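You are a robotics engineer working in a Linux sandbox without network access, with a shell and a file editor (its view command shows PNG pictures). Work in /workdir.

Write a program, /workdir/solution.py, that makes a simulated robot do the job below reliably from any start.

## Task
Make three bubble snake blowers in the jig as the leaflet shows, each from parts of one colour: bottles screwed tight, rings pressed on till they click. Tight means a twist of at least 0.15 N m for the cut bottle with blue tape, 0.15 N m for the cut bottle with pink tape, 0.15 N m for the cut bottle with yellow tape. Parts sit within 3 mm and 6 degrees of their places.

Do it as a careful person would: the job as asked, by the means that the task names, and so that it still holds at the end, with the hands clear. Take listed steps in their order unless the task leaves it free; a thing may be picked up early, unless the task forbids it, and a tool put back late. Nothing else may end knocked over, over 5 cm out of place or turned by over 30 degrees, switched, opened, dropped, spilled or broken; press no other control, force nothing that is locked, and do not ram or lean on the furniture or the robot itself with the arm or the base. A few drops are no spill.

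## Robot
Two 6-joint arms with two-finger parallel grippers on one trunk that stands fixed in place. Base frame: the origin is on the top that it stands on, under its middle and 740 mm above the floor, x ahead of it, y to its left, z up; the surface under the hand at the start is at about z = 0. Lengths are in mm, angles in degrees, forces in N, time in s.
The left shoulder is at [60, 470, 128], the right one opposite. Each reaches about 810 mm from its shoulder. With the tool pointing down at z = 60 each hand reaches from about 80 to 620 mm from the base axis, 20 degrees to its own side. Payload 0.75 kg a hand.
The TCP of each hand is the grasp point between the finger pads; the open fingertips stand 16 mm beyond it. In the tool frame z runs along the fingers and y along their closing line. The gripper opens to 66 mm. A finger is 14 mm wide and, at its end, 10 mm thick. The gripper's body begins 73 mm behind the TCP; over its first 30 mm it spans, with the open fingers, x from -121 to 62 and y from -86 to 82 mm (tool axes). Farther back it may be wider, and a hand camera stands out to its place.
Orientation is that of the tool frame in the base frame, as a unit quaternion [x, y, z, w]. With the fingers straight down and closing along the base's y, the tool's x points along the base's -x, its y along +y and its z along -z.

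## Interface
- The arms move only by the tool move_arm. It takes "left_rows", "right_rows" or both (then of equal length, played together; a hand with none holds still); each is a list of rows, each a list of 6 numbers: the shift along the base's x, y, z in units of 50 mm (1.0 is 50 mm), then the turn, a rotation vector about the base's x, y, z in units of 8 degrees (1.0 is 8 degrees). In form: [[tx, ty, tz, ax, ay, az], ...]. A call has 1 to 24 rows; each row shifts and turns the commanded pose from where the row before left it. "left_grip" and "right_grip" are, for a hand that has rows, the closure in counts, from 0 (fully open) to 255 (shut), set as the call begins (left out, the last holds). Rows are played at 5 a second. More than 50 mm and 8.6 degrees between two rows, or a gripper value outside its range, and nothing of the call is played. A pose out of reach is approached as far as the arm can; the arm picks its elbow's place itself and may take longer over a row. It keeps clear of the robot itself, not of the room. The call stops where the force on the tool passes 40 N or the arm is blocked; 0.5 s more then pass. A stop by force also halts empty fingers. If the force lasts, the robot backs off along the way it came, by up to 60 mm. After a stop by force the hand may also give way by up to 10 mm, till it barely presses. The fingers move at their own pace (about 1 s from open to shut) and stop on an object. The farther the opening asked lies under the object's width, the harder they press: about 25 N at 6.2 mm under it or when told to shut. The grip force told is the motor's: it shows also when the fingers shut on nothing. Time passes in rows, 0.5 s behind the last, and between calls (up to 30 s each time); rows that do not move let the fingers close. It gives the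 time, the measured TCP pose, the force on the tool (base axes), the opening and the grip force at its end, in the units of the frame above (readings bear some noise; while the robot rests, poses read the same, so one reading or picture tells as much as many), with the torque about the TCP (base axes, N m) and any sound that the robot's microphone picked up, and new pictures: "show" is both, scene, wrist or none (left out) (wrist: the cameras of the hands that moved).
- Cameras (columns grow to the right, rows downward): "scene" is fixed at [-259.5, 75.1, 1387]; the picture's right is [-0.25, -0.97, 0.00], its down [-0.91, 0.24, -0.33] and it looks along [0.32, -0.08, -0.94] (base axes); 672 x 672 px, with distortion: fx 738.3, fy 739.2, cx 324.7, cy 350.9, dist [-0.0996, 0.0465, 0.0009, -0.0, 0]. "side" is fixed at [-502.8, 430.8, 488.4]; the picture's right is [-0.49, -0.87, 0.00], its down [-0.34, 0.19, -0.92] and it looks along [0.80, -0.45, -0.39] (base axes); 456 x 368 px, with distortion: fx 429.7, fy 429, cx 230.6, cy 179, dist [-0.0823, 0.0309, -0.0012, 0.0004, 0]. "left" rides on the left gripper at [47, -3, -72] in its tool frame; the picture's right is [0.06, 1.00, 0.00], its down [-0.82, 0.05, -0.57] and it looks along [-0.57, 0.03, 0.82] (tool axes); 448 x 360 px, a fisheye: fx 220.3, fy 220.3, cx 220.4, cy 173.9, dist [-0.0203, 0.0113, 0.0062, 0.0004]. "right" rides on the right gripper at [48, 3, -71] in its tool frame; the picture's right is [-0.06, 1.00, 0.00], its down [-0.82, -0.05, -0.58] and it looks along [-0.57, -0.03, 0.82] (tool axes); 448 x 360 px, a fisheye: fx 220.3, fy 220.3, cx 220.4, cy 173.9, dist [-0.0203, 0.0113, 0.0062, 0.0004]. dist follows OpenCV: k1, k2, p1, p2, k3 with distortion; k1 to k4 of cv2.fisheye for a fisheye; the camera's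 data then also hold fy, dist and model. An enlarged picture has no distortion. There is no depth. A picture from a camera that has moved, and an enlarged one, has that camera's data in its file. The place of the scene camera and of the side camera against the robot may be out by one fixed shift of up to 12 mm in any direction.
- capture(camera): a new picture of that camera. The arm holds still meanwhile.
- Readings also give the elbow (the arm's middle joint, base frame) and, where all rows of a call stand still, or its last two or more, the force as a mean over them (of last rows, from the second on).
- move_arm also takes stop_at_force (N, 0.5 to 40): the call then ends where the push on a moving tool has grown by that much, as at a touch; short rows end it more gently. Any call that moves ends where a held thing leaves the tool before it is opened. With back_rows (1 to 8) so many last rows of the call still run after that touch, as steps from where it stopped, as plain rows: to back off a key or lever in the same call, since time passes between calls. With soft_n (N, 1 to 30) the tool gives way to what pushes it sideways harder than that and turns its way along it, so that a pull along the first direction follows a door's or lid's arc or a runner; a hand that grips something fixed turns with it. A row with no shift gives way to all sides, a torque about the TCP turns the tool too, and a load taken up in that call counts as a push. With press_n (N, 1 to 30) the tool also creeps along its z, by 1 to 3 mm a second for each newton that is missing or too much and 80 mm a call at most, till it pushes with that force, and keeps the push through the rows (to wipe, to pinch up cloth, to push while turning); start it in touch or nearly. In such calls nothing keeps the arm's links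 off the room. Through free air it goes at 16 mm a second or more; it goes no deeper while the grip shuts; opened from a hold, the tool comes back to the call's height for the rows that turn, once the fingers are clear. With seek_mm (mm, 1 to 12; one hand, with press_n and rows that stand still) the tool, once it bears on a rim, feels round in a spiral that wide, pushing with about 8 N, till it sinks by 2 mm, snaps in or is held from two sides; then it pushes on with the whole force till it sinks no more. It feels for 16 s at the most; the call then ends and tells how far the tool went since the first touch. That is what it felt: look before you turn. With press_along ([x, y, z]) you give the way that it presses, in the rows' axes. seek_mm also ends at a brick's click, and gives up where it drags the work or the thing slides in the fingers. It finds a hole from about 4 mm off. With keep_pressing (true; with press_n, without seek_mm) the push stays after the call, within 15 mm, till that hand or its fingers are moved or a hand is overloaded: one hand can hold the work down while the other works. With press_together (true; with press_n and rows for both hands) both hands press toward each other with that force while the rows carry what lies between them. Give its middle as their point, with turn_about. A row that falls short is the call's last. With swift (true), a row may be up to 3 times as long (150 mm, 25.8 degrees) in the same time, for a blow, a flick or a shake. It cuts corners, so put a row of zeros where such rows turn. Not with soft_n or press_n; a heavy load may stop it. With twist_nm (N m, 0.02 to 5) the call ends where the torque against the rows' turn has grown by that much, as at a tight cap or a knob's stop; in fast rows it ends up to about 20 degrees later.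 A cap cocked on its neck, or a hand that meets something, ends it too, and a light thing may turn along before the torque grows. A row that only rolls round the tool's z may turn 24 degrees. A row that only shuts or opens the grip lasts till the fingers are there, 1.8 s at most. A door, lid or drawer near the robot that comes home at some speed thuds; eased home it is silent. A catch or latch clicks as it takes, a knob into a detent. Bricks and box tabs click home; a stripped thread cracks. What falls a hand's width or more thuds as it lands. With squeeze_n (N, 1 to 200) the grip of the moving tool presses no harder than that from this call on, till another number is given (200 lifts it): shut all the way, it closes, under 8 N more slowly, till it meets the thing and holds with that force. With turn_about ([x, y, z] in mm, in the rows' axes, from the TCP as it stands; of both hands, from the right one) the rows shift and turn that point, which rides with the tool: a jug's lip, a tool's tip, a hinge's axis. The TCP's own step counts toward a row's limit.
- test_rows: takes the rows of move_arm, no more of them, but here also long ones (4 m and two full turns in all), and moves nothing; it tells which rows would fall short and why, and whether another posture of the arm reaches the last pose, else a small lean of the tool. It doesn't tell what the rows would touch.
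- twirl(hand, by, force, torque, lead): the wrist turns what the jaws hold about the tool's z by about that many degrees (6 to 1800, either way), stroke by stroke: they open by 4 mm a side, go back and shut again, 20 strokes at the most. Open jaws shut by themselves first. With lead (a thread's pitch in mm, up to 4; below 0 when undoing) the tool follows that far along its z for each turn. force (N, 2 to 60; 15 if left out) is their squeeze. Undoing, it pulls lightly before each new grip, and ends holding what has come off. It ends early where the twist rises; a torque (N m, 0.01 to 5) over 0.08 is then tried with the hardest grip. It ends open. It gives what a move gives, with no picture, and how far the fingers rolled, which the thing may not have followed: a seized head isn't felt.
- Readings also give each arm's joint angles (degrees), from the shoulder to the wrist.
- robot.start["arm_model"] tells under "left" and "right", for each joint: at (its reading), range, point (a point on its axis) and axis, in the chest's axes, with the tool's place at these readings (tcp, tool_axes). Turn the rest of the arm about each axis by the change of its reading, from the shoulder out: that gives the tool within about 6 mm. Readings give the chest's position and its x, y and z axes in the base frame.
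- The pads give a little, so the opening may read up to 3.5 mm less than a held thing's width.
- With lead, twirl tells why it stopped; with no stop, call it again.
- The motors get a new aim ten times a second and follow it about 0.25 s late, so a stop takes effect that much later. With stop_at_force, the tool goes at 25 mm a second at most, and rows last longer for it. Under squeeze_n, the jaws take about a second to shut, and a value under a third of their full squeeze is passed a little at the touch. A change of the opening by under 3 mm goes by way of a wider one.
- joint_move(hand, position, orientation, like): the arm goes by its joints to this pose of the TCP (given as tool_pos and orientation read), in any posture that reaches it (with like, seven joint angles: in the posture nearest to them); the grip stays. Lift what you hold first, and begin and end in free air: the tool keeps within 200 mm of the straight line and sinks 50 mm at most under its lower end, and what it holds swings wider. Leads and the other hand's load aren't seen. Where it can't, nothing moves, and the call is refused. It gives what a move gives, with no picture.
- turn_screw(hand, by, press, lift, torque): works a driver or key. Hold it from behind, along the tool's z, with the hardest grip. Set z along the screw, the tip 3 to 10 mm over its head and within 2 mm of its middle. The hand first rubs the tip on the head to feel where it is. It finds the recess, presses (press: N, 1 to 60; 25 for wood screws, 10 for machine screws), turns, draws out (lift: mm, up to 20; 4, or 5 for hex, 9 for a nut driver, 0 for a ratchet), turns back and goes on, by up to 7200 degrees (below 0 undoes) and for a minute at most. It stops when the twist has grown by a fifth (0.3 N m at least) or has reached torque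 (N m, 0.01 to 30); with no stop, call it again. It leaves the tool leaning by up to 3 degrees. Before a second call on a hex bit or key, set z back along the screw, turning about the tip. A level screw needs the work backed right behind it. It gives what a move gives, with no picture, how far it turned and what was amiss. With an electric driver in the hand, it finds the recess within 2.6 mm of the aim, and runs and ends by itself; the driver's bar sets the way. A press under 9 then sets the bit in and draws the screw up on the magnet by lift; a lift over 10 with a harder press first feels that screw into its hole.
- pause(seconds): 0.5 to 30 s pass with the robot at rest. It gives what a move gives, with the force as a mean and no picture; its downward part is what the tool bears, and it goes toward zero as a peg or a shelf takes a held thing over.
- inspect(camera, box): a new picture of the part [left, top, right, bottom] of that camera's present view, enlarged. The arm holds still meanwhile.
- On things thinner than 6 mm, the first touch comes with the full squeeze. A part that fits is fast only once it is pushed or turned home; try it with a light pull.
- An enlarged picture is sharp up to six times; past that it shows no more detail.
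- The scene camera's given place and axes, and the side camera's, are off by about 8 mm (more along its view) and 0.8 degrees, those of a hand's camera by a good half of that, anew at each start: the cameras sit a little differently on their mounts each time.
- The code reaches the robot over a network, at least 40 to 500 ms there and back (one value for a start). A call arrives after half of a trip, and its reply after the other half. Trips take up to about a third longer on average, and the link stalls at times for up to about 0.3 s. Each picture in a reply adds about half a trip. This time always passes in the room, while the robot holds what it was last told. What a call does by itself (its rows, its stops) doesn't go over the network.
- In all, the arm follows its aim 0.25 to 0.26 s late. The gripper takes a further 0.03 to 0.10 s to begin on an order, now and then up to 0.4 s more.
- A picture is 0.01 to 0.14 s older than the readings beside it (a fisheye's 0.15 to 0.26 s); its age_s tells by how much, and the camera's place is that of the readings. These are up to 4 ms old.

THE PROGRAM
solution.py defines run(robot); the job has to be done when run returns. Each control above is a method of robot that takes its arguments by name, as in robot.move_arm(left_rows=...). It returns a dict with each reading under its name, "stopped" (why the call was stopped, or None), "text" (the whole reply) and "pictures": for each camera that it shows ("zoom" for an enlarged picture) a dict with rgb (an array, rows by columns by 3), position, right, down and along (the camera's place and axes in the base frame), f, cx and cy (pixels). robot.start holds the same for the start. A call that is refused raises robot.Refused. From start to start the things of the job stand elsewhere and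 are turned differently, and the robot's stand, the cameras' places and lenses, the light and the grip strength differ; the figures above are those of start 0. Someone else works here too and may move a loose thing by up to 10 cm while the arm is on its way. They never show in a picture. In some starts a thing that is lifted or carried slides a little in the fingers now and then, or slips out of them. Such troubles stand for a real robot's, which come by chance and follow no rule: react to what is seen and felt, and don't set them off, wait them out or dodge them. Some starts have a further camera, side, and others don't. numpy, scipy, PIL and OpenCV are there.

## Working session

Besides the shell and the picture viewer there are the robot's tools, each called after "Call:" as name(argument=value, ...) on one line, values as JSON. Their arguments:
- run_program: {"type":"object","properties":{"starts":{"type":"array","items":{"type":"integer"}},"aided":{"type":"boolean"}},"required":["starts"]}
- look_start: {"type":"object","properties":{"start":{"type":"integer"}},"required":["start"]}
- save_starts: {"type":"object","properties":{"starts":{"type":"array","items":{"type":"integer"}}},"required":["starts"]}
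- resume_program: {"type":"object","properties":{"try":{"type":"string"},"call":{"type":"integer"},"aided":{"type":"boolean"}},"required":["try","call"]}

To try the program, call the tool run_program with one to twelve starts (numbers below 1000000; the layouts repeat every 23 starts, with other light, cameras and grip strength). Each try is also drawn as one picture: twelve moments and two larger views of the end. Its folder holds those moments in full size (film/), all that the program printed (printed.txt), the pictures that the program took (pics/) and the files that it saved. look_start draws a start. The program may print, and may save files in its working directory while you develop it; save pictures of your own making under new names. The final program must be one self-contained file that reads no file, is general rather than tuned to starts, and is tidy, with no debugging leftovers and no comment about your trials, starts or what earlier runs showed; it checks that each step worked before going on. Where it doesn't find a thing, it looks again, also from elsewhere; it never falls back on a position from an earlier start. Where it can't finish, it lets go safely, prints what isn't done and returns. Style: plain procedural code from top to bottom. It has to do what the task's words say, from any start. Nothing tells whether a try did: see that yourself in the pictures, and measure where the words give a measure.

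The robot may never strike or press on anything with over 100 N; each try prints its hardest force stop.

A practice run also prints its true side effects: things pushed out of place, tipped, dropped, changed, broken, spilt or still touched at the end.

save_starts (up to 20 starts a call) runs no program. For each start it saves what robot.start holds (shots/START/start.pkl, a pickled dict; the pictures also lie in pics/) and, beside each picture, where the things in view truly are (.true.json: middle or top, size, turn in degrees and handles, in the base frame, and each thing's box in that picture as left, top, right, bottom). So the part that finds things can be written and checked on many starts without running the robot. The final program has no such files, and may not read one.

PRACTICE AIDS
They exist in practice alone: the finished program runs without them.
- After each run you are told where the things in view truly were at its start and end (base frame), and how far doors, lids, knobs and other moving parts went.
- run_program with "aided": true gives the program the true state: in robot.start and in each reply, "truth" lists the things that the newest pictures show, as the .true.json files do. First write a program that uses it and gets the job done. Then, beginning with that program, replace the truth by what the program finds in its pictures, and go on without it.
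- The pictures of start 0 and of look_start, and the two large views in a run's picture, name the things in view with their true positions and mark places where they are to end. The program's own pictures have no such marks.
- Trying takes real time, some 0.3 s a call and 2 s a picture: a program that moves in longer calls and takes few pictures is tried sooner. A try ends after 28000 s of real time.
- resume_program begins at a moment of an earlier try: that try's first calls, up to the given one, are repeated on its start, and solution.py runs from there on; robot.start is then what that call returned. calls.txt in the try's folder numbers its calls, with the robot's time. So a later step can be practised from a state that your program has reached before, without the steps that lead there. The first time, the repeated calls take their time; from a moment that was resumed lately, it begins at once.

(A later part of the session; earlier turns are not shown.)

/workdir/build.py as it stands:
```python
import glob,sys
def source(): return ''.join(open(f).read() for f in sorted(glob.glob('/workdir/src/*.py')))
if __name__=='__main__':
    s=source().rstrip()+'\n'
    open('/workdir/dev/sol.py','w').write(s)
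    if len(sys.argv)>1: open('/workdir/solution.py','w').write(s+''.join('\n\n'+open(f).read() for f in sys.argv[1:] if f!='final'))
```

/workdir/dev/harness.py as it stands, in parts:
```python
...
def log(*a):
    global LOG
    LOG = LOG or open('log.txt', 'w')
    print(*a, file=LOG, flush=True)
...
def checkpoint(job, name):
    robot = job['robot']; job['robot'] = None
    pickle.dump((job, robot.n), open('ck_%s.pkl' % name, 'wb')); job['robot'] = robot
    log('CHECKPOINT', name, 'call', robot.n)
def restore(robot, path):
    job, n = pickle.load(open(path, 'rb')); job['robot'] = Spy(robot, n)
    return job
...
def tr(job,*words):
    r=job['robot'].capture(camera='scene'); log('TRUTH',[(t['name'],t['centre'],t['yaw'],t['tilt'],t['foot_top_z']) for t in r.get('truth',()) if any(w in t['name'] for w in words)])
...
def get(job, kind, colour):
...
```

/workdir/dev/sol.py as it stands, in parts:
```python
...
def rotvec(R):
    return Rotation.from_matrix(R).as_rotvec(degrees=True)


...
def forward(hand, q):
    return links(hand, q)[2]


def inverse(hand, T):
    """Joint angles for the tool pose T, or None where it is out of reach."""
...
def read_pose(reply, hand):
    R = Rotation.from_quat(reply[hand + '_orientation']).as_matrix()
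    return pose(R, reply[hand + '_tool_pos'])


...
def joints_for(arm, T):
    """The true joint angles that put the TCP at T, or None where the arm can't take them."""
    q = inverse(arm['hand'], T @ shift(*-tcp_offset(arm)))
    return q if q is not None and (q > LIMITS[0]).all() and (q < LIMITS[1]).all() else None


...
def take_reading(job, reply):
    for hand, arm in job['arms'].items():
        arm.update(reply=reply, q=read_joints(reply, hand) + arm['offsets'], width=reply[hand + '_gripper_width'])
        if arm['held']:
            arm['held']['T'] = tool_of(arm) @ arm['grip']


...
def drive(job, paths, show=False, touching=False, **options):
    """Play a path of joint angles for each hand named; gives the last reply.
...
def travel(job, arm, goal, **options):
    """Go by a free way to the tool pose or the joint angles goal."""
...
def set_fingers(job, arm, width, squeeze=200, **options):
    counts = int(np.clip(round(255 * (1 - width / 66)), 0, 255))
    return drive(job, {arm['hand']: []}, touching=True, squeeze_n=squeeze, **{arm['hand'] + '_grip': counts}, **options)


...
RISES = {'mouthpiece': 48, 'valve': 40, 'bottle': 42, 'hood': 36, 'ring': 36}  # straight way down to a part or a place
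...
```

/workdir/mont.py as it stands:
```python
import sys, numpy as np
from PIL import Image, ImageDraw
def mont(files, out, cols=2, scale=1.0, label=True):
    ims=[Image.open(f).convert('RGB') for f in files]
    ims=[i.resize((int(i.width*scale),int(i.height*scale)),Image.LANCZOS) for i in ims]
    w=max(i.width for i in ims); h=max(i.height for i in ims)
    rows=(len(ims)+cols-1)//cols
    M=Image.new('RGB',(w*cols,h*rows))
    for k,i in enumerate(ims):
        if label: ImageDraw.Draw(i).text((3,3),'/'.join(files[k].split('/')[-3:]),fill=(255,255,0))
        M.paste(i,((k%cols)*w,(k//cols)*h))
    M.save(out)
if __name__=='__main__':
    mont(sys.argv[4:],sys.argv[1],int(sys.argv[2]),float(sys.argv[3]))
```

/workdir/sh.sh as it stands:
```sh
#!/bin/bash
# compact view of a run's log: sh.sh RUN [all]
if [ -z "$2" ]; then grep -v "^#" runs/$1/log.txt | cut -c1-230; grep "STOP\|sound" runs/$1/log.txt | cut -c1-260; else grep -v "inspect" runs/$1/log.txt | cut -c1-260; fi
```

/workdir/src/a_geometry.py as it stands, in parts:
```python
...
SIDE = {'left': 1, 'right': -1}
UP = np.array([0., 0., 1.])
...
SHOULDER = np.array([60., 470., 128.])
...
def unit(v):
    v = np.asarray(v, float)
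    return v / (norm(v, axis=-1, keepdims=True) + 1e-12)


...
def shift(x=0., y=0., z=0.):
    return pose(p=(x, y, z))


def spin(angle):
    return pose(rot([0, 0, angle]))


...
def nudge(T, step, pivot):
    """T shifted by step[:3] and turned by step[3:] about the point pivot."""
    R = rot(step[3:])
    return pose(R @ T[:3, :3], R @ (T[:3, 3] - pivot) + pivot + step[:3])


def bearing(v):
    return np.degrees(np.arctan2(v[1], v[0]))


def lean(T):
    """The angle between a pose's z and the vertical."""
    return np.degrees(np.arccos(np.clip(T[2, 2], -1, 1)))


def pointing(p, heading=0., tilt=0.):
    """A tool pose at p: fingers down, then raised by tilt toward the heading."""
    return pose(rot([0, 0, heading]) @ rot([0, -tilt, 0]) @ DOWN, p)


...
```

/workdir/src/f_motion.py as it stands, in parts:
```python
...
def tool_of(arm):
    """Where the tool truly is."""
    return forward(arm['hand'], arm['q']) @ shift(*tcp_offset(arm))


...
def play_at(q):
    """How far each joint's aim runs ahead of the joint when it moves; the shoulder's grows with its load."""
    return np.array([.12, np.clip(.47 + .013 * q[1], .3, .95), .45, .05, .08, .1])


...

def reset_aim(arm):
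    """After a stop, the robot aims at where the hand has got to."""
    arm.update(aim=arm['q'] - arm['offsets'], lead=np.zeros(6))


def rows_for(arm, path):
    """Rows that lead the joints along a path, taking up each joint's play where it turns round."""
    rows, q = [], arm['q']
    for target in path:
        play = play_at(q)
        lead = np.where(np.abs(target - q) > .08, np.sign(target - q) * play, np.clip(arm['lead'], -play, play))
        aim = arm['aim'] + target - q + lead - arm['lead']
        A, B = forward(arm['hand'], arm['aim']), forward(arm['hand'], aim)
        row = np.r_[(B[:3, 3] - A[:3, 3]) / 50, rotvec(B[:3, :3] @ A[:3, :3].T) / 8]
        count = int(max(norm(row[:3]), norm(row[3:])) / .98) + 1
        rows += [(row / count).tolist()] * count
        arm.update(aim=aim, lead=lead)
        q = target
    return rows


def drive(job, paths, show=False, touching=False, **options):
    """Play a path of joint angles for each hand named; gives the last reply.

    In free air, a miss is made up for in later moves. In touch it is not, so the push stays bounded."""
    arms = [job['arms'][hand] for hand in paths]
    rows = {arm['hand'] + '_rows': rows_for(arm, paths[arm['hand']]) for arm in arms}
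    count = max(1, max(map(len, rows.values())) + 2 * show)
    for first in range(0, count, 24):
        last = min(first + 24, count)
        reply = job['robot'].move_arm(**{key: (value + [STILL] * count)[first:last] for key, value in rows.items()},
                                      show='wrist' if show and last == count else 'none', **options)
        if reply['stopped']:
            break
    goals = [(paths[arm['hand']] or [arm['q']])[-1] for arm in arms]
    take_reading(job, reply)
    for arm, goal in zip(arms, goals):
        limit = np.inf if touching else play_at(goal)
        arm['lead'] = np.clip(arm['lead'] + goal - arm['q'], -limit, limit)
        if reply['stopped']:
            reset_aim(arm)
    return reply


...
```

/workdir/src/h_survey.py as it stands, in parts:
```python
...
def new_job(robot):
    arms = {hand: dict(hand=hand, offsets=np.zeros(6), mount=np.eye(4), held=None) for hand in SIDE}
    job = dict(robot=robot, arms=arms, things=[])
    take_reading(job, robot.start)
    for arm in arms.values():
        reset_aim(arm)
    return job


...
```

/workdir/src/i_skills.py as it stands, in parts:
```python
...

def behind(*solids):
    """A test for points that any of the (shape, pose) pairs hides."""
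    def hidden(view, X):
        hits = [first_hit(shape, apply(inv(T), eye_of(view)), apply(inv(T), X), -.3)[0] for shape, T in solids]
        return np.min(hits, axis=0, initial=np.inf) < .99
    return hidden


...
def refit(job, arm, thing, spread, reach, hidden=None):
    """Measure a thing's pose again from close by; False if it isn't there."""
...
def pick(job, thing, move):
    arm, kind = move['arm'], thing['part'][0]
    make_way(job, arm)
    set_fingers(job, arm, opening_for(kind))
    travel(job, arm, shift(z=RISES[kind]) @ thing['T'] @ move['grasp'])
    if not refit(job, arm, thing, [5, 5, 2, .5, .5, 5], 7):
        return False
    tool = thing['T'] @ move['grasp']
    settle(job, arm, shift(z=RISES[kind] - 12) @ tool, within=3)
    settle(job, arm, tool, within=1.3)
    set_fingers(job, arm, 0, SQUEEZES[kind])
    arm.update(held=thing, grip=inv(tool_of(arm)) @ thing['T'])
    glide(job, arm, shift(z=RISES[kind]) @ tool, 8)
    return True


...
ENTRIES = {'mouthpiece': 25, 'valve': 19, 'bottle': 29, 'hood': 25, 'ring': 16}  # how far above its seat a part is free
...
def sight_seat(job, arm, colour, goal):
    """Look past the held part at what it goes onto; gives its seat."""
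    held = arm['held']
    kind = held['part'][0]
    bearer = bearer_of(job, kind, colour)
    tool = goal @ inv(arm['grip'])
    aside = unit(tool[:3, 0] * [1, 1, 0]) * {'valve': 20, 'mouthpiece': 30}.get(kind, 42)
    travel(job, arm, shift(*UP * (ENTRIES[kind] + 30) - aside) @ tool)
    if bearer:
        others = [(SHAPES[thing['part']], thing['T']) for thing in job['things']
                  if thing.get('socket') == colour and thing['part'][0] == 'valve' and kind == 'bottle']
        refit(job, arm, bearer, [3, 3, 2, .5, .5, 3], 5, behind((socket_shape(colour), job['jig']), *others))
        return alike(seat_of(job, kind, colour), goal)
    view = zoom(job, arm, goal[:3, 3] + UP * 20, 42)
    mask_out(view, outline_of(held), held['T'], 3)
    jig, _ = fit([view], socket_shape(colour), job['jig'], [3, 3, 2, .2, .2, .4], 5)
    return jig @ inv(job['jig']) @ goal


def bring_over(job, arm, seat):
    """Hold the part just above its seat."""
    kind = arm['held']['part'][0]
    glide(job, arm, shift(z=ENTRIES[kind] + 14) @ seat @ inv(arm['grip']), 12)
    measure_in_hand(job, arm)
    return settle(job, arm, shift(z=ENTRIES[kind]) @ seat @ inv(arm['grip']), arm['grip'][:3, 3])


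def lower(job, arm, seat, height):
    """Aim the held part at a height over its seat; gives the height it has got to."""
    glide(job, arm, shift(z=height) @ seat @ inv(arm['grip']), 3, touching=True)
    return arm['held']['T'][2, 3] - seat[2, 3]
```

View /workdir/tmp/a.png

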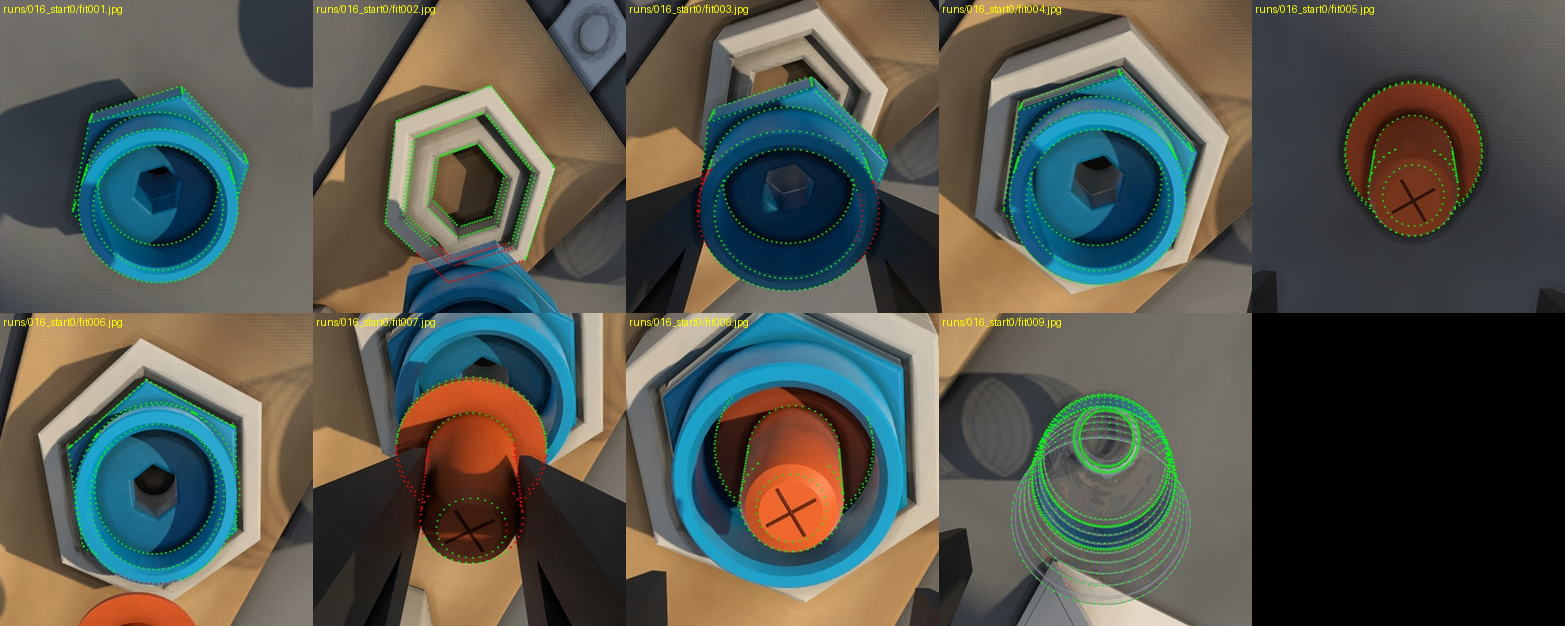

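```bash
cd /workdir && python3 - <<'E'
p='src/a_geometry.py'; s=open(p).read()
s=s.replace('''def pointing(''','''def levelled(T):
    return shift(*T[:3, 3]) @ spin(bearing(T[:3, 0]))


def pointing(''')
open(p,'w').write(s)
p='src/i_skills.py'; s=open(p).read()
s=s.replace('''def behind(''','''def leaned(arm, tool, pivot):
    """A tool pose, leaned about the pivot toward the shoulder as far as the arm's reach calls for."""
    axis = unit(np.cross(UP, SHOULDER * [1, SIDE[arm['hand']], 1] - pivot))
    for angle in range(0, 50, 4):
        T = nudge(tool, np.r_[0, 0, 0, angle * axis], pivot)
        q = joints_for(arm, T)
        if q is not None and q[2] > 35:
            return T
    return tool


def behind(''')
s=s.replace("travel(job, arm, shift(*UP * (ENTRIES[kind] + 30) - aside) @ tool)","travel(job, arm, leaned(arm, shift(*UP * (ENTRIES[kind] + 30) - aside) @ tool, goal[:3, 3]))")
s=s.replace("        refit(job, arm, bearer, [3, 3, 2, .5, .5, 3]","        bearer['T'] = levelled(bearer['T'])\n        refit(job, arm, bearer, [3, 3, 2, .3, .3, 3]")
s=s.replace("    if not refit(job, arm, thing, [5, 5, 2, .5, .5, 5], 7):","    if lean(thing['T']) < 6:\n        thing['T'] = levelled(thing['T'])\n    if not refit(job, arm, thing, [5, 5, 2, .3, .3, 5], 7):")
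s=s.replace("shift(z=ENTRIES[kind] + 14) @ seat","shift(z=RISES[kind] - 2) @ seat")
open(p,'w').write(s)
E
cat > dev/x4.py <<'E'
def run(robot):
    job=restore(robot,'/workdir/runs/016_start0/ck_v.pkl')
    arm,thing,seat=get(job,'bottle','blue')
    checkpoint(job,'b0')
    for h in (15,5,-3): lower(job,arm,seat,h)
    tr(job,'blue tape')
    checkpoint(job,'b1')
    for k in range(4):
        r=job['robot'].twirl(hand=arm['hand'],by=360,force=10,torque=.2,lead=3); take_reading(job,r); tr(job,'blue tape','blue mouth')
        log(r['text'][:300] if k==0 else '')
        checkpoint(job,'t%d'%k)
E
python3 build.py dev/harness.py dev/x4.py
```

```text
(no output)
```

Call:
resume_program(try="runs/016_start0", call=60, aided=true)

```text
start 0: the program ran to its end; ended at 170 s after 26 calls; force stops 0; side effects: none; picture: runs/017_start0/film.png
truly, at the start (base frame, mm): blue mouthpiece middle [224.0, 190.0, 22.0], turned -105.0 degrees; one-way valve middle [369.0, -151.0, 13.0], turned 167.0 degrees; blue terry hood middle [492.0, -384.0, 11.0], turned -91.0 degrees; pink mouthpiece middle [267.0, 257.0, 22.0], turned -156.0 degrees; one-way valve middle [148.0, -60.0, 13.0], turned 31.0 degrees; pink terry hood middle [233.0, -104.0, 11.0], turned -154.0 degrees; yellow mouthpiece middle [92.0, 251.0, 22.0], turned -29.0 degrees; one-way valve middle [264.0, 114.0, 13.0], turned -115.0 degrees; yellow terry hood middle [269.0, -562.0, 11.0], turned 32.0 degrees; cut bottle with blue tape middle [488.0, 256.0, 58.0], turned 62.0 degrees; blue clamp ring middle [217.0, -196.0, 7.0], turned -90.0 degrees; cut bottle with pink tape middle [397.0, 62.0, 58.0], turned 50.0 degrees; pink clamp ring middle [184.0, -377.0, 7.0], turned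 130.0 degrees; cut bottle with yellow tape middle [398.0, 143.0, 72.0], turned -126.0 degrees; yellow clamp ring middle [420.0, -247.0, 7.0], turned 65.0 degrees; peg board middle [384.0, 220.0, 17.0], turned -98.0 degrees
truly, at the end (base frame, mm): blue mouthpiece middle [305.0, 5.0, 35.0], turned -92.0 degrees; one-way valve middle [369.0, -151.0, 13.0], turned 167.0 degrees; blue terry hood middle [492.0, -384.0, 11.0], turned -91.0 degrees; pink mouthpiece middle [267.0, 257.0, 22.0], turned -156.0 degrees; one-way valve middle [148.0, -60.0, 13.0], turned 31.0 degrees; pink terry hood middle [233.0, -104.0, 11.0], turned -154.0 degrees; yellow mouthpiece middle [92.0, 251.0, 22.0], turned -29.0 degrees; one-way valve middle [306.0, 6.0, 56.0], turned -129.0 degrees; yellow terry hood middle [269.0, -562.0, 11.0], turned 32.0 degrees; cut bottle with blue tape middle [305.0, 5.0, 108.0], turned -95.0 degrees; blue clamp ring middle [217.0, -196.0, 7.0], turned -90.0 degrees; cut bottle with pink tape middle [397.0, 62.0, 58.0], turned 50.0 degrees; pink clamp ring middle [184.0, -377.0, 7.0], turned 130.0 degrees; cut bottle with yellow tape middle [398.0, 143.0, 72.0], turned -126.0 degrees; yellow clamp ring middle [420.0, -247.0, 7.0], turned 65.0 degrees; peg board middle [384.0, 220.0, 17.0], turned -98.0 degrees
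```

```bash
cd /workdir && ./sh.sh 017_start0 all | tail -n +9 | cut -c1-420; grep twirl runs/017_start0/log.txt | cut -c200-; python3 mont.py tmp/a.png 3 1 runs/017_start0/fit*.jpg
```

```text
#67 114s glide<settle<pick  left_rows=1  | [487.6 254.9 107.1] F[ 2.1 -2.   3.7] Tq[0.0, 0.21, 0.01] w65.9 g0  
    settle True miss [-0.5 -0.4  0.1] [0.1 0.2 0.2]
#68 116s set_fingers<pick<get  left_rows=1 squeeze_n=8 left_grip=255  | [487.5 255.6 106.8] F[ 2.1 -0.6  3.9] Tq[0.02, 0.17, 0.01] w45.8 g6  
#69 118s glide<pick<get  left_rows=6  | [488.8 255.2 146.3] F[ 2.7 -1.4 -3.4] Tq[-0.09, 0.03, -0.01] w45.6 g7  
pick True
#70 123s travel<sight_seat<get  left_rows=20  | [309.2 -11.2 214. ] F[-5.9 12.  -4.3] Tq[0.12, 0.11, -0.01] w45.6 g7  
    fit002 blue sup 0.39 match 0.46 moved [-0.1  0.4  1.1] [-0.2  0.6  0.6] -> [306.6   6.   14. ] lean [0.6 0.2] yaw 30.5
seat [307.    6.1  45.5] lean [0.6 0.2] yaw -10.1
#72 125s glide<bring_over<get  left_rows=3  | [306.1   3.5 190.9] F[-6.2 12.5 -5.4] Tq[-0.15, 0.02, -0.02] w45.6 g7  
    fit003 blue sup 0.24 match 0.48 moved [ 1.  -1.2 -2.1] [-0.6 -1.1  1.4] -> [309.    4.1  82.4] lean [-0.6  1.1] yaw -8.5
#74 126s glide<settle<bring_over  left_rows=1  | [306.5   3.6 183.2] F[-3.   5.7 -2.9] Tq[0.09, -0.04, 0.01] w45.6 g6  
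    settle True miss [0.4 0.5 0.3] [ 0.3 -0.2  0.1]
grip err [ 0.8  0.5 -1.8] lean [ 1.1 -0.9] yaw 1.2
CHECKPOINT b0 call 74
#75 128s glide<lower  left_rows=5  | [306.7   4.  170.5] F[  7.9 -16.2   3.7] Tq[0.19, 0.0, 0.0] w45.6 g6  
    lower to 15.0 got 16.6 off [0.4 0.2]
#76 129s glide<lower  left_rows=4  | [307.4   4.5 161.3] F[  8.5 -16.    4.8] Tq[0.2, 0.02, 0.04] w45.6 g6  
    lower to 5.0 got 7.4 off [0.9 0.5]
#77 131s glide<lower  left_rows=4  | [306.8   5.  157.4] F[  7.2 -12.9   8. ] Tq[0.35, -0.04, 0.04] w45.6 g6  
    lower to -3.0 got 3.5 off [0.7 0.5]
#78 131s tr capture camera=scene   
TRUTH [('cut bottle with blue tape', [307.0, 6.0, 109.0], 45.0, 2, [51.0, 168.0])]
CHECKPOINT b1 call 78
#79 160s  twirl by=360 force=10 torque=0.2 lead=3  | [307.5   4.8 207.1] F[-0.9  2.5 -1.6] Tq[-0.05, 0.01, -0.01] w66.0 g0 STOP the force on the tool changed by as much as was asked; the commanded pose is now the measured one {'fingers rolled': 140.0, 'strokes
    TEXT stopped: the force on the tool changed by as much as was asked; the commanded pose is now the measured one / fingers rolled: 140.0 / strokes: 2
#80 160s tr capture camera=scene   
TRUTH [('blue mouthpiece', [305.0, 5.0, 35.0], -92.0, 0, [13.0, 57.0]), ('cut bottle with blue tape', [305.0, 5.0, 108.0], -95.0, 0, [50.0, 165.0])]
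t: 160.1
left_tool_pos: [307.5, 4.8, 207.1]
left_orientation: [0.905, 0.425, -0.008, -0.002]
left_contact_force: [-0.9, 2.5, -1.6]
left_ft_torque: [-0.05, 0.01, -0.01]
left_gripper_width: 66.0
left_grip_force: 0.1
left_joint angles: [61.6, 41.3, 0.0, 30.6, 0.9, 108.4, -67.8]
left_elbow: [176.0, 256.
CHECKPOINT t0 call 80
#81 166s  twirl by=360 force=10 torque=0.2 lead=3  | [307.8   5.  201.1] F[ 0.  -1.2 -2.6] Tq[-0.15, -0.03, 0.02] w0.1 g16 STOP the jaws are shut, and hold nothing {'fingers rolled': 0.0, 'strokes': 0}
    TEXT fingers rolled: 0.0 / strokes: 0 / stopped: the jaws are shut, and hold nothing
#82 166s tr capture camera=scene   
TRUTH [('blue mouthpiece', [305.0, 5.0, 35.0], -92.0, 0, [13.0, 57.0]), ('cut bottle with blue tape', [305.0, 5.0, 108.0], -95.0, 0, [50.0, 165.0])]

CHECKPOINT t1 call 82
#83 168s  twirl by=360 force=10 torque=0.2 lead=3  | [308.    5.1 202.1] F[ 1.1 -0.8 -1.7] Tq[-0.17, -0.05, -0.01] w0.1 g16 STOP the jaws are shut, and hold nothing {'fingers rolled': 0.0, 'strokes': 0}
    TEXT fingers rolled: 0.0 / strokes: 0 / stopped: the jaws are shut, and hold nothing
#84 168s tr capture camera=scene   
TRUTH [('blue mouthpiece', [305.0, 5.0, 35.0], -92.0, 0, [13.0, 57.0]), ('cut bottle with blue tape', [305.0, 5.0, 108.0], -95.0, 0, [50.0, 165.0])]

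CHECKPOINT t2 call 84
#85 170s  twirl by=360 force=10 torque=0.2 lead=3  | [308.1   5.1 202.5] F[ 0.6 -2.  -2.8] Tq[-0.11, -0.06, 0.01] w0.1 g16 STOP the jaws are shut, and hold nothing {'fingers rolled': 0.0, 'strokes': 0}
    TEXT fingers rolled: 0.0 / strokes: 0 / stopped: the jaws are shut, and hold nothing
#86 170s tr capture camera=scene   
TRUTH [('blue mouthpiece', [305.0, 5.0, 35.0], -92.0, 0, [13.0, 57.0]), ('cut bottle with blue tape', [305.0, 5.0, 108.0], -95.0, 0, [50.0, 165.0])]

CHECKPOINT t3 call 86
se is now the measured one {'fingers rolled': 140.0, 'strokes': 2}
0}
 0}
0}
```

View /workdir/tmp/a.png

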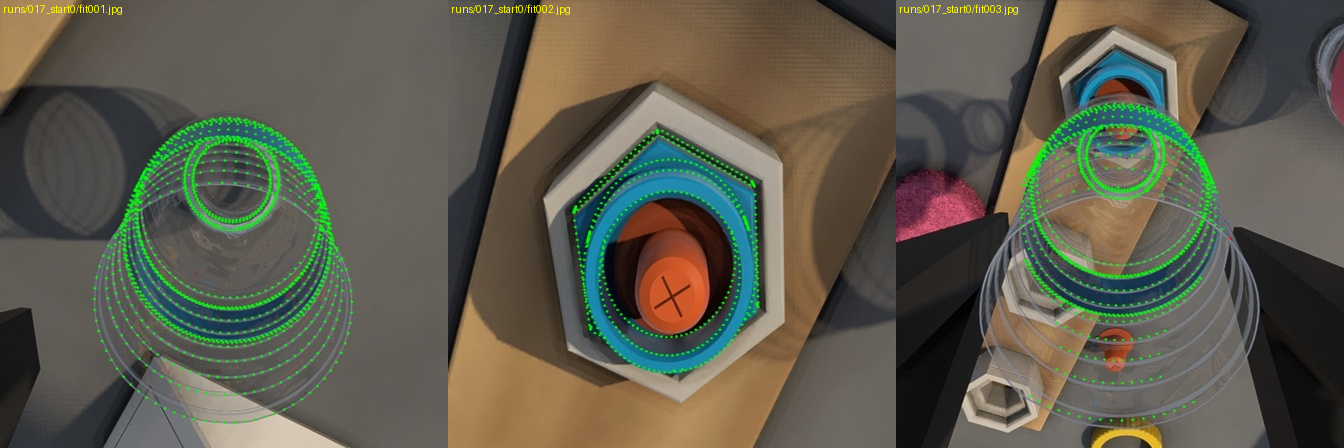

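```bash
cd /workdir
cat > dev/x4.py <<'E'
def tz(job,word):
    r=job['robot'].r.capture(camera='scene'); job['robot'].n+=1
    return [(t['centre'],t['yaw'],t['tilt']) for t in r['truth'] if word in t['name']]
def run(robot):
    job=restore(robot,'/workdir/runs/017_start0/ck_b1.pkl'); arm,thing,seat=job['now']; h=arm['hand']; s=-SIDE[h]
    log(arm['q'])
    def turn(by,step,**o):
        path=[arm['q']+np.eye(6)[5]*s*a for a in np.linspace(0,by,int(abs(by)/step)+2)[1:]]
        r=drive(job,{h:path},touching=True,**o); return r
    for stroke in range(4):
        while arm['q'][5]*s<120:
            r=turn(40,8.2); log('   roll %.0f tq %s z %.1f'%(arm['q'][5],r[h+'_ft_torque'],r[h+'_tool_pos'][2]), tz(job,'blue tape') if abs(r[h+'_ft_torque'][2])>.1 else '')
        log(tz(job,'blue tape'))
        arm['held']=None; drive(job,{h:[arm['q']]},touching=True); set_fingers(job,arm,58)
        checkpoint(job,'s%d'%stroke)
        turn(-(arm['q'][5]*s+150),8.2); log('back',tz(job,'blue tape'))
        set_fingers(job,arm,0,8)
E
python3 build.py dev/harness.py dev/x4.py
```

```text
(no output)
```

Call:
resume_program(try="runs/017_start0", call=78, aided=true)

```text
start 0: the program ran to its end; ended at 288 s after 56 calls; force stops 0; side effects: none; picture: runs/018_start0/film.png
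truly, at the start (base frame, mm): blue mouthpiece middle [224.0, 190.0, 22.0], turned -105.0 degrees; one-way valve middle [369.0, -151.0, 13.0], turned 167.0 degrees; blue terry hood middle [492.0, -384.0, 11.0], turned -91.0 degrees; pink mouthpiece middle [267.0, 257.0, 22.0], turned -156.0 degrees; one-way valve middle [148.0, -60.0, 13.0], turned 31.0 degrees; pink terry hood middle [233.0, -104.0, 11.0], turned -154.0 degrees; yellow mouthpiece middle [92.0, 251.0, 22.0], turned -29.0 degrees; one-way valve middle [264.0, 114.0, 13.0], turned -115.0 degrees; yellow terry hood middle [269.0, -562.0, 11.0], turned 32.0 degrees; cut bottle with blue tape middle [488.0, 256.0, 58.0], turned 62.0 degrees; blue clamp ring middle [217.0, -196.0, 7.0], turned -90.0 degrees; cut bottle with pink tape middle [397.0, 62.0, 58.0], turned 50.0 degrees; pink clamp ring middle [184.0, -377.0, 7.0], turned 130.0 degrees; cut bottle with yellow tape middle [398.0, 143.0, 72.0], turned -126.0 degrees; yellow clamp ring middle [420.0, -247.0, 7.0], turned 65.0 degrees; peg board middle [384.0, 220.0, 17.0], turned -98.0 degrees
truly, at the end (base frame, mm): blue mouthpiece middle [320.0, -5.0, 61.0], turned -115.0 degrees; one-way valve middle [369.0, -151.0, 13.0], turned 167.0 degrees; blue terry hood middle [492.0, -384.0, 11.0], turned -91.0 degrees; pink mouthpiece middle [267.0, 257.0, 22.0], turned -156.0 degrees; one-way valve middle [148.0, -60.0, 13.0], turned 31.0 degrees; pink terry hood middle [233.0, -104.0, 11.0], turned -154.0 degrees; yellow mouthpiece middle [92.0, 251.0, 22.0], turned -29.0 degrees; one-way valve middle [340.0, -16.0, 52.0], turned -99.0 degrees; yellow terry hood middle [269.0, -562.0, 11.0], turned 32.0 degrees; cut bottle with blue tape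 middle [382.0, -38.0, 40.0], turned 139.0 degrees; blue clamp ring middle [217.0, -196.0, 7.0], turned -90.0 degrees; cut bottle with pink tape middle [397.0, 62.0, 58.0], turned 50.0 degrees; pink clamp ring middle [184.0, -377.0, 7.0], turned 130.0 degrees; cut bottle with yellow tape middle [398.0, 143.0, 72.0], turned -126.0 degrees; yellow clamp ring middle [420.0, -247.0, 7.0], turned 65.0 degrees; peg board middle [384.0, 220.0, 17.0], turned -98.0 degrees
```

```bash
cd /workdir && ./sh.sh 018_start0 all | sed 's/left_rows=//; s/squeeze_n/sq/' | grep -v "turn  [0-9] " | cut -c1-170 | head -70
```

```text
[61.1 37.2 47.6  1.4 96.2 -9.8]
#79 134s turn  10  | [308.5   8.1 160.2] F[-4.   8.7 -4.7] Tq[-0.19, -0.3, 0.04] w45.3 g7  
   roll -50 tq [-0.19, -0.3, 0.04] z 160.2 
   roll -90 tq [-0.44, -0.23, 0.03] z 167.0 
   roll -130 tq [-0.42, -0.11, 0.07] z 178.0 
[([305.0, 13.0, 131.0], -68.0, 3)]
#83 140s   1  | [304.9  13.8 188.7] F[-8.2 12.6 -5.8] Tq[-0.14, -0.07, -0.01] w45.0 g8  
#84 142s set_fingers  1 sq=200 left_grip=31  | [305.1  13.8 188.7] F[ 1.7 -3.2  0.7] Tq[0.1, 0.08, 0.01] w58.3 g0  
CHECKPOINT s0 call 84
#85 148s turn  24  | [304.8  16.4 191.4] F[-3.3  4.8 -5.4] Tq[-0.2, 0.01, 0.01] w58.3 g0  
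#86 153s turn  24  | [305.8  16.5 192.7] F[ 3.2 -2.2  0.9] Tq[0.11, 0.03, 0.01] w58.3 g0  
#87 158s turn  22  | [305.7  17.1 199.8] F[-8.1 13.7 -6.7] Tq[-0.13, -0.08, -0.02] w58.3 g0  
back [([382.0, -38.0, 40.0], 139.0, 107)]
#89 162s set_fingers  1 sq=8 left_grip=255  | [305.7  16.1 199. ] F[ 4.7 -6.6  3.9] Tq[0.15, 0.12, -0.04] w0.2 g12  
#90 165s turn  10  | [306.8  17.5 199.2] F[ 2.7 -5.  -0.6] Tq[-0.12, -0.12, 0.02] w0.2 g12  
   roll 110 tq [-0.12, -0.12, 0.02] z 199.2 
#91 168s turn  10  | [306.7  18.3 199.1] F[  6.4 -12.7   4.2] Tq[0.01, 0.03, -0.01] w0.2 g12  
   roll 70 tq [0.01, 0.03, -0.01] z 199.1 
#92 170s turn  10  | [307.9  18.3 201.1] F[ 4.6 -9.2  2. ] Tq[0.06, -0.09, 0.04] w0.2 g12  
   roll 30 tq [0.06, -0.09, 0.04] z 201.1 
#93 173s turn  10  | [307.5  18.4 202. ] F[-3.9  6.7 -5. ] Tq[-0.12, -0.09, -0.01] w0.2 g12  
   roll -10 tq [-0.12, -0.09, -0.01] z 202.0 
#94 176s turn  10  | [307.4  18.4 209.4] F[-6.8 12.9 -5.9] Tq[-0.1, -0.12, 0.03] w0.2 g11  
   roll -50 tq [-0.1, -0.12, 0.03] z 209.4 
#95 178s turn  10  | [305.6  21.1 220.7] F[-1.7  4.  -1. ] Tq[0.1, 0.03, 0.02] w0.2 g12  
   roll -90 tq [0.1, 0.03, 0.02] z 220.7 
   roll -130 tq [-0.16, 0.0, -0.02] z 232.3 
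[([382.0, -38.0, 40.0], 139.0, 107)]
#98 182s   1  | [303.4  23.9 232.8] F[-0.7  3.8 -1. ] Tq[-0.15, -0.05, -0.02] w0.2 g12  
#99 184s set_fingers  1 sq=200 left_grip=31  | [303.4  24.7 233.5] F[-1.3  4.2 -1.2] Tq[-0.2, -0.04, -0.05] w57.9 g0  
CHECKPOINT s1 call 99
#100 189s turn  24  | [303.7  22.3 221.9] F[  5.6 -12.    3.9] Tq[0.08, 0.12, -0.04] w57.9 g0  
#101 195s turn  24  | [303.6  24.8 229.1] F[-4.   5.6 -3.3] Tq[-0.12, -0.06, -0.04] w57.9 g0  
#102 200s turn  22  | [301.7  25.5 234.1] F[-0.2  1.5  1.5] Tq[0.02, -0.07, 0.01] w57.9 g0  
back [([382.0, -38.0, 40.0], 139.0, 107)]
#104 204s set_fingers  1 sq=8 left_grip=255  | [301.5  25.2 234.9] F[-0.7  1.6  0.1] Tq[-0.09, -0.11, 0.04] w0.0 g11  
#105 207s turn  10  | [302.6  25.5 235.2] F[-3.   6.1 -1.2] Tq[-0.18, -0.03, -0.05] w0.0 g11  
   roll 109 tq [-0.18, -0.03, -0.05] z 235.2 
#106 209s turn  10  | [305.1  21.5 219.6] F[  5.8 -11.9   1.8] Tq[0.07, 0.07, 0.0] w0.0 g10  
   roll 69 tq [0.07, 0.07, 0.0] z 219.6 
#107 212s turn  10  | [307.2  17.1 196.5] F[  8.3 -16.5   4.4] Tq[0.2, 0.01, 0.03] w0.0 g11  
   roll 29 tq [0.2, 0.01, 0.03] z 196.5 
#108 215s turn  10  | [308.5  13.7 176.7] F[ 1.8 -4.3 -0.6] Tq[-0.06, -0.14, 0.03] w0.0 g11  
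   roll -11 tq [-0.06, -0.14, 0.03] z 176.7 
#109 217s turn  10  | [308.6  11.4 166.6] F[-2.1  4.7 -0.7] Tq[0.12, 0.06, 0.02] w0.0 g11  
   roll -51 tq [0.12, 0.06, 0.02] z 166.6 
#110 220s turn  10  | [309.2   9.1 162.9] F[-0.9  1.4  1.3] Tq[0.06, -0.02, 0.03] w0.0 g11  
   roll -91 tq [0.06, -0.02, 0.03] z 162.9 
#111 223s turn  10  | [309.4   8.6 161.1] F[ 1.  -2.7  1.8] Tq[0.04, 0.03, 0.02] w0.0 g12  
   roll -131 tq [0.04, 0.03, 0.02] z 161.1 
[([382.0, -38.0, 40.0], 139.0, 107)]
#113 224s   1  | [309.    8.6 162.4] F[-6.7 13.7 -4.5] Tq[-0.19, -0.03, -0.07] w0.0 g11  
#114 226s set_fingers  1 sq=200 left_grip=31  | [309.    8.6 162.2] F[ 4.3 -8.   3.2] Tq[0.12, 0.12, 0.0] w57.7 g0  
CHECKPOINT s2 call 114
#115 231s turn  24  | [309.6   7.5 151.3] F[  4.8 -11.    0.4] Tq[0.02, 0.03, 0.0] w57.7 g0  
#116 237s turn  24  | [310.1   8.  152.1] F[ 2.7 -4.5 -0.6] Tq[-0.03, 0.01, -0.03] w57.7 g0  
#117 242s turn  22  | [309.4   7.5 158.9] F[-3.7  6.8 -2.9] Tq[-0.12, -0.09, -0.06] w57.7 g0  
back [([382.0, -38.0, 40.0], 139.0, 107)]
#119 246s set_fingers  1 sq=8 left_grip=255  | [309.1   7.  157. ] F[-2.   5.1 -2.7] Tq[-0.17, -0.07, -0.02] w0.2 g12  
#120 249s turn  10  | [310.    7.  147.4] F[-0.6  2.  -3.7] Tq[-0.12, -0.11, 0.05] w0.2 g13  
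   roll 109 tq [-0.12, -0.11, 0.05] z 147.4 
#121 252s turn  10  | [311.4   5.9 137.1] F[  7.  -15.8   2.6] Tq[0.16, 0.08, 0.04] w0.2 g13  
   roll 69 tq [0.16, 0.08, 0.04] z 137.1 
#122 254s turn  10  | [313.    4.  125.2] F[  8.1 -17.9   2. ] Tq[0.2, 0.01, 0.08] w0.2 g13  
   roll 30 tq [0.2, 0.01, 0.08] z 125.2 
#123 257s turn  10  | [314.8   2.  122.3] F[ 2.5 -6.3  1. ] Tq[0.17, 0.1, 0.02] w0.2 g13  
   roll -10 tq [0.17, 0.1, 0.02] z 122.3 
   roll -50 tq [-0.11, -0.1, -0.01] z 114.8 
#125 262s turn  10  | [315.6  -3.8 114.2] F[ 2.9 -6.2  1.5] Tq[0.14, 0.1, 0.05] w0.2 g13  
   roll -89 tq [0.14, 0.1, 0.05] z 114.2 
```

```bash
cd /workdir && python3 - <<'E'
p='src/f_motion.py'; s=open(p).read()
a=s.index("def reset_aim("); b=s.index("def drive(")
s=s[:a]+'''def rows_for(arm, path):
    """Rows that lead the joints along a path, taking up each joint's play where it turns round."""
    rows, q = [], arm['q']
    for target in path:
        play = play_at(q)
        lead = np.where(np.abs(target - q) > .08, np.sign(target - q) * play, np.clip(arm['lead'], -play, play))
        A, B = (forward(arm['hand'], aim - arm['offsets']) for aim in (q + arm['lead'], target + lead))
        row = np.r_[(B[:3, 3] - A[:3, 3]) / 50, rotvec(B[:3, :3] @ A[:3, :3].T) / 8]
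        count = int(max(norm(row[:3]), norm(row[3:])) / .98) + 1
        rows += [(row / count).tolist()] * count
        q, arm['lead'] = target, lead
    return rows


'''+s[b:]
s=s.replace("""        limit = np.inf if touching else play_at(goal)
        arm['lead'] = np.clip(arm['lead'] + goal - arm['q'], -limit, limit)
        if reply['stopped']:
            reset_aim(arm)
""","""        limit = 0 if reply['stopped'] else np.inf if touching else play_at(goal)
        arm['lead'] = np.clip(arm['lead'] + goal - arm['q'], -limit, limit)
""")
open(p,'w').write(s)
p='src/h_survey.py'; s=open(p).read()
s=s.replace("mount=np.eye(4), held=None)","mount=np.eye(4), lead=np.zeros(6), held=None)").replace("""    for arm in arms.values():
        reset_aim(arm)
""","")
open(p,'w').write(s)
E
cat > dev/x4.py <<'E'
def tz(job,word):
    r=job['robot'].r.capture(camera='scene'); job['robot'].n+=1
    return [(t['centre'],t['yaw'],t['tilt']) for t in r['truth'] if word in t['name']]
def run(robot):
    job=restore(robot,'/workdir/runs/017_start0/ck_b1.pkl'); arm,thing,seat=job['now']; h=arm['hand']; s=-SIDE[h]
    ref=joints_for(arm,shift(z=-2)@tool_of(arm)); total=0
    def turn(to,rise,step=7.2,**o):
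        q=inverse(h,shift(z=rise)@forward(h,ref)); now=arm['q'][5]*s
        path=[np.r_[q[:5],s*a] for a in np.linspace(now,to,int(abs(to-now)/step)+2)[1:]]
        return drive(job,{h:path},touching=True,**o)
    for stroke in range(4):
        while arm['q'][5]*s<140:
            to=min(150,arm['q'][5]*s+50); total+=to-arm['q'][5]*s
            r=turn(to,-min(total,800)/120); log('   roll %.0f tq %s at %s'%(arm['q'][5],r[h+'_ft_torque'],r[h+'_tool_pos']), tz(job,'blue tape') if abs(r[h+'_ft_torque'][2])>.1 else '')
        log(tz(job,'blue tape'))
        arm['held']=None; set_fingers(job,arm,58)
        job['ref']=ref,total; checkpoint(job,'s%d'%stroke)
        turn(-150,-min(total,800)/120); log('back',tz(job,'blue tape'))
        set_fingers(job,arm,0,8)
E
python3 build.py dev/harness.py dev/x4.py
```

```text
(no output)
```

Call:
resume_program(try="runs/017_start0", call=78, aided=true)

```text
start 0: the program ran to its end; ended at 231 s after 47 calls; force stops 0; side effects: sb tube blue is still touched; picture: runs/019_start0/film.png
truly, at the start (base frame, mm): blue mouthpiece middle [224.0, 190.0, 22.0], turned -105.0 degrees; one-way valve middle [369.0, -151.0, 13.0], turned 167.0 degrees; blue terry hood middle [492.0, -384.0, 11.0], turned -91.0 degrees; pink mouthpiece middle [267.0, 257.0, 22.0], turned -156.0 degrees; one-way valve middle [148.0, -60.0, 13.0], turned 31.0 degrees; pink terry hood middle [233.0, -104.0, 11.0], turned -154.0 degrees; yellow mouthpiece middle [92.0, 251.0, 22.0], turned -29.0 degrees; one-way valve middle [264.0, 114.0, 13.0], turned -115.0 degrees; yellow terry hood middle [269.0, -562.0, 11.0], turned 32.0 degrees; cut bottle with blue tape middle [488.0, 256.0, 58.0], turned 62.0 degrees;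 blue clamp ring middle [217.0, -196.0, 7.0], turned -90.0 degrees; cut bottle with pink tape middle [397.0, 62.0, 58.0], turned 50.0 degrees; pink clamp ring middle [184.0, -377.0, 7.0], turned 130.0 degrees; cut bottle with yellow tape middle [398.0, 143.0, 72.0], turned -126.0 degrees; yellow clamp ring middle [420.0, -247.0, 7.0], turned 65.0 degrees; peg board middle [384.0, 220.0, 17.0], turned -98.0 degrees
truly, at the end (base frame, mm): blue mouthpiece middle [305.0, 5.0, 36.0], turned 92.0 degrees; one-way valve middle [369.0, -151.0, 13.0], turned 167.0 degrees; blue terry hood middle [492.0, -384.0, 11.0], turned -91.0 degrees; pink mouthpiece middle [267.0, 257.0, 22.0], turned -156.0 degrees; one-way valve middle [148.0, -60.0, 13.0], turned 31.0 degrees; pink terry hood middle [233.0, -104.0, 11.0], turned -154.0 degrees; yellow mouthpiece middle [92.0, 251.0, 22.0], turned -29.0 degrees; one-way valve middle [305.0, 4.0, 57.0], turned 64.0 degrees; yellow terry hood middle [269.0, -562.0, 11.0], turned 32.0 degrees; cut bottle with blue tape middle [310.0, 4.0, 104.0], turned -143.0 degrees; blue clamp ring middle [217.0, -196.0, 7.0], turned -90.0 degrees; cut bottle with pink tape middle [397.0, 62.0, 58.0], turned 50.0 degrees; pink clamp ring middle [184.0, -377.0, 7.0], turned 130.0 degrees; cut bottle with yellow tape middle [398.0, 143.0, 72.0], turned -126.0 degrees; yellow clamp ring middle [420.0, -247.0, 7.0], turned 65.0 degrees; peg board middle [384.0, 220.0, 17.0], turned -98.0 degrees
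```

```bash
cd /workdir && ./sh.sh 019_start0 | cut -c1-170 | head -70; grep set_fing runs/019_start0/log.txt | cut -c40-
```

```text
   roll -60 tq [-0.18, -0.45, 0.05] at [310.3, 8.6, 158.9] 
   roll -110 tq [0.04, 0.05, 0.01] at [307.2, 6.7, 161.8] 
   roll -150 tq [-0.09, -0.19, 0.06] at [306.4, 7.6, 165.6] 
[([306.0, 9.0, 119.0], -90.0, 2)]
CHECKPOINT s0 call 83
back [([305.0, 5.0, 108.0], -100.0, 0)]
   roll 101 tq [-0.05, 0.07, 0.02] at [306.9, 4.8, 164.7] 
   roll 51 tq [0.1, -0.02, 0.07] at [306.1, 4.9, 164.0] 
   roll 2 tq [0.07, -0.17, 0.09] at [305.6, 3.6, 156.2] 
   roll -49 tq [-0.3, -0.32, 0.04] at [309.1, 7.5, 153.9] 
   roll -99 tq [-0.47, -0.35, 0.06] at [307.6, 5.6, 152.7] 
   roll -149 tq [-0.14, 0.0, 0.0] at [305.9, 8.8, 162.4] 
[([307.0, 9.0, 116.0], -43.0, 2)]
CHECKPOINT s1 call 95
back [([307.0, 5.0, 113.0], -38.0, 2)]
   roll 101 tq [-0.38, -0.29, 0.04] at [310.9, 7.7, 156.2] 
   roll 51 tq [-0.36, -0.12, 0.06] at [307.1, 5.6, 155.3] 
   roll 2 tq [-0.07, -0.03, 0.06] at [306.0, 4.4, 151.5] 
   roll -48 tq [0.34, 0.08, 0.02] at [308.4, 4.8, 151.6] 
   roll -99 tq [-0.17, -0.13, 0.02] at [306.9, 7.5, 161.3] 
   roll -149 tq [-0.19, -0.1, 0.0] at [306.5, 7.7, 160.9] 
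[([308.0, 7.0, 114.0], 24.0, 3)]
CHECKPOINT s2 call 107
back [([305.0, 5.0, 104.0], 27.0, 0)]
   roll 101 tq [0.09, -0.05, 0.04] at [308.8, 6.3, 159.3] 
   roll 52 tq [-0.32, -0.16, 0.06] at [306.9, 5.7, 158.5] 
   roll 2 tq [0.22, 0.08, 0.03] at [306.7, 4.1, 151.2] 
   roll -47 tq [-0.16, -0.23, 0.19] at [306.4, 3.5, 151.0] [([308.0, 11.0, 104.0], -148.0, 6)]
   roll -98 tq [-0.1, -0.07, 0.02] at [297.2, 3.7, 158.6] 
   roll -109 tq [0.16, 0.0, 0.04] at [291.9, 0.4, 158.8] 
   roll -150 tq [0.25, 0.06, 0.1] at [291.8, 4.0, 155.9] 
[([316.0, 0.0, 106.0], -144.0, 10)]
CHECKPOINT s3 call 121
back [([306.0, 4.0, 103.0], -142.0, 1)]
#118 216s turn  left_rows=7  | [291.9   0.4 158.8] F[  4.3 -10.5   6.8] Tq[0.16, 0.0, 0.04] w20.8 g2 STOP stopped in row 4 (left hand): the held thing left the tool; the 
ze_n=200 left_grip=31  | [306.4   7.6 165.5] F[ 1.9 -2.5  0.5] Tq[0.04, 0.07, -0.02] w57.9 g0  
ze_n=8 left_grip=255  | [304.5   5.9 165.6] F[-1.9  3.6 -0.3] Tq[0.05, -0.04, -0.04] w45.8 g7  
ze_n=200 left_grip=31  | [305.9   8.8 162.4] F[ 2.  -2.9  1.8] Tq[0.07, 0.08, 0.01] w58.2 g0  
ze_n=8 left_grip=255  | [305.    6.6 162.9] F[ 1.1 -0.9  2. ] Tq[0.03, 0.17, -0.03] w45.6 g6  
eze_n=200 left_grip=31  | [306.4   7.6 160.9] F[ 1.3 -3.4  1.3] Tq[0.07, 0.12, 0.0] w58.4 g0  
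eze_n=8 left_grip=255  | [303.9   6.4 160.4] F[-5.1  9.8 -0.5] Tq[-0.18, -0.07, -0.02] w45.9 g6  
eze_n=200 left_grip=31  | [279.6  -5.2 156.8] F[-6.3 -2.2  1.8] Tq[0.05, 0.17, 0.11] w57.3 g0  
eze_n=8 left_grip=255  | [310.7   8.3 136.3] F[  6.9 -13.2   5.1] Tq[0.29, 0.02, -0.01] w47.3 g7  
```

```bash
cd /workdir && cat > dev/x4.py <<'E'
def tz(job,*words):
    r=job['robot'].r.capture(camera='scene'); job['robot'].n+=1
    return [(t['centre'],t['yaw'],t['tilt']) for t in r['truth'] if any(w in t['name'] for w in words)]
def roll(job,arm,angle,step,**o):
    h=arm['hand']; n=int(np.ceil(abs(angle)/step)); axis=read_pose(arm['reply'],h)[:3,2]
    r=job['robot'].move_arm(**{h+'_rows':[[0,0,0]+(axis*angle/n/8).tolist()]*n},**o); take_reading(job,r); arm['lead']=np.zeros(6)
    log('   roll %.0f tq %s at %s'%(arm['q'][5],r[h+'_ft_torque'],r[h+'_tool_pos']),r['stopped'] or '',tz(job,'blue tape','blue mouth')); return r
def run(robot):
    job=restore(robot,'/workdir/runs/017_start0/ck_b1.pkl'); arm,thing,seat=job['now']; h=arm['hand']; s=-SIDE[h]
    for stroke in range(4):
        while arm['q'][5]*s<140:
            r=roll(job,arm,min(150-arm['q'][5]*s,75),7.5,press_n=5,press_along=[0,0,-1])
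            if abs(r[h+'_ft_torque'][2])>.12: checkpoint(job,'near'); break
        else:
            arm['held']=None; set_fingers(job,arm,62)
            roll(job,arm,-300,20)
            set_fingers(job,arm,0,10)
            continue
        break
    for k in range(8): roll(job,arm,5,2.5,press_n=5,press_along=[0,0,-1])
E
python3 build.py dev/harness.py dev/x4.py
```

```text
(no output)
```

Call:
resume_program(try="runs/017_start0", call=78, aided=true)

```text
start 0: the program ran to its end; ended at 196 s after 50 calls; force stops 0; side effects: sb tube blue is still touched; picture: runs/020_start0/film.png
truly, at the start (base frame, mm): blue mouthpiece middle [224.0, 190.0, 22.0], turned -105.0 degrees; one-way valve middle [369.0, -151.0, 13.0], turned 167.0 degrees; blue terry hood middle [492.0, -384.0, 11.0], turned -91.0 degrees; pink mouthpiece middle [267.0, 257.0, 22.0], turned -156.0 degrees; one-way valve middle [148.0, -60.0, 13.0], turned 31.0 degrees; pink terry hood middle [233.0, -104.0, 11.0], turned -154.0 degrees; yellow mouthpiece middle [92.0, 251.0, 22.0], turned -29.0 degrees; one-way valve middle [264.0, 114.0, 13.0], turned -115.0 degrees; yellow terry hood middle [269.0, -562.0, 11.0], turned 32.0 degrees; cut bottle with blue tape middle [488.0, 256.0, 58.0], turned 62.0 degrees; blue clamp ring middle [217.0, -196.0, 7.0], turned -90.0 degrees; cut bottle with pink tape middle [397.0, 62.0, 58.0], turned 50.0 degrees; pink clamp ring middle [184.0, -377.0, 7.0], turned 130.0 degrees; cut bottle with yellow tape middle [398.0, 143.0, 72.0], turned -126.0 degrees; yellow clamp ring middle [420.0, -247.0, 7.0], turned 65.0 degrees; peg board middle [384.0, 220.0, 17.0], turned -98.0 degrees
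truly, at the end (base frame, mm): blue mouthpiece middle [304.0, 6.0, 39.0], turned -91.0 degrees; one-way valve middle [369.0, -151.0, 13.0], turned 167.0 degrees; blue terry hood middle [492.0, -384.0, 11.0], turned -91.0 degrees; pink mouthpiece middle [267.0, 257.0, 22.0], turned -156.0 degrees; one-way valve middle [148.0, -60.0, 13.0], turned 31.0 degrees; pink terry hood middle [233.0, -104.0, 11.0], turned -154.0 degrees; yellow mouthpiece middle [92.0, 251.0, 22.0], turned -29.0 degrees; one-way valve middle [303.0, 9.0, 59.0], turned -130.0 degrees; yellow terry hood middle [269.0, -562.0, 11.0], turned 32.0 degrees; cut bottle with blue tape middle [296.0, 15.0, 105.0], turned 34.0 degrees; blue clamp ring middle [217.0, -196.0, 7.0], turned -90.0 degrees; cut bottle with pink tape middle [397.0, 62.0, 58.0], turned 50.0 degrees; pink clamp ring middle [184.0, -377.0, 7.0], turned 130.0 degrees; cut bottle with yellow tape middle [398.0, 143.0, 72.0], turned -126.0 degrees; yellow clamp ring middle [420.0, -247.0, 7.0], turned 65.0 degrees; peg board middle [384.0, 220.0, 17.0], turned -98.0 degrees
```

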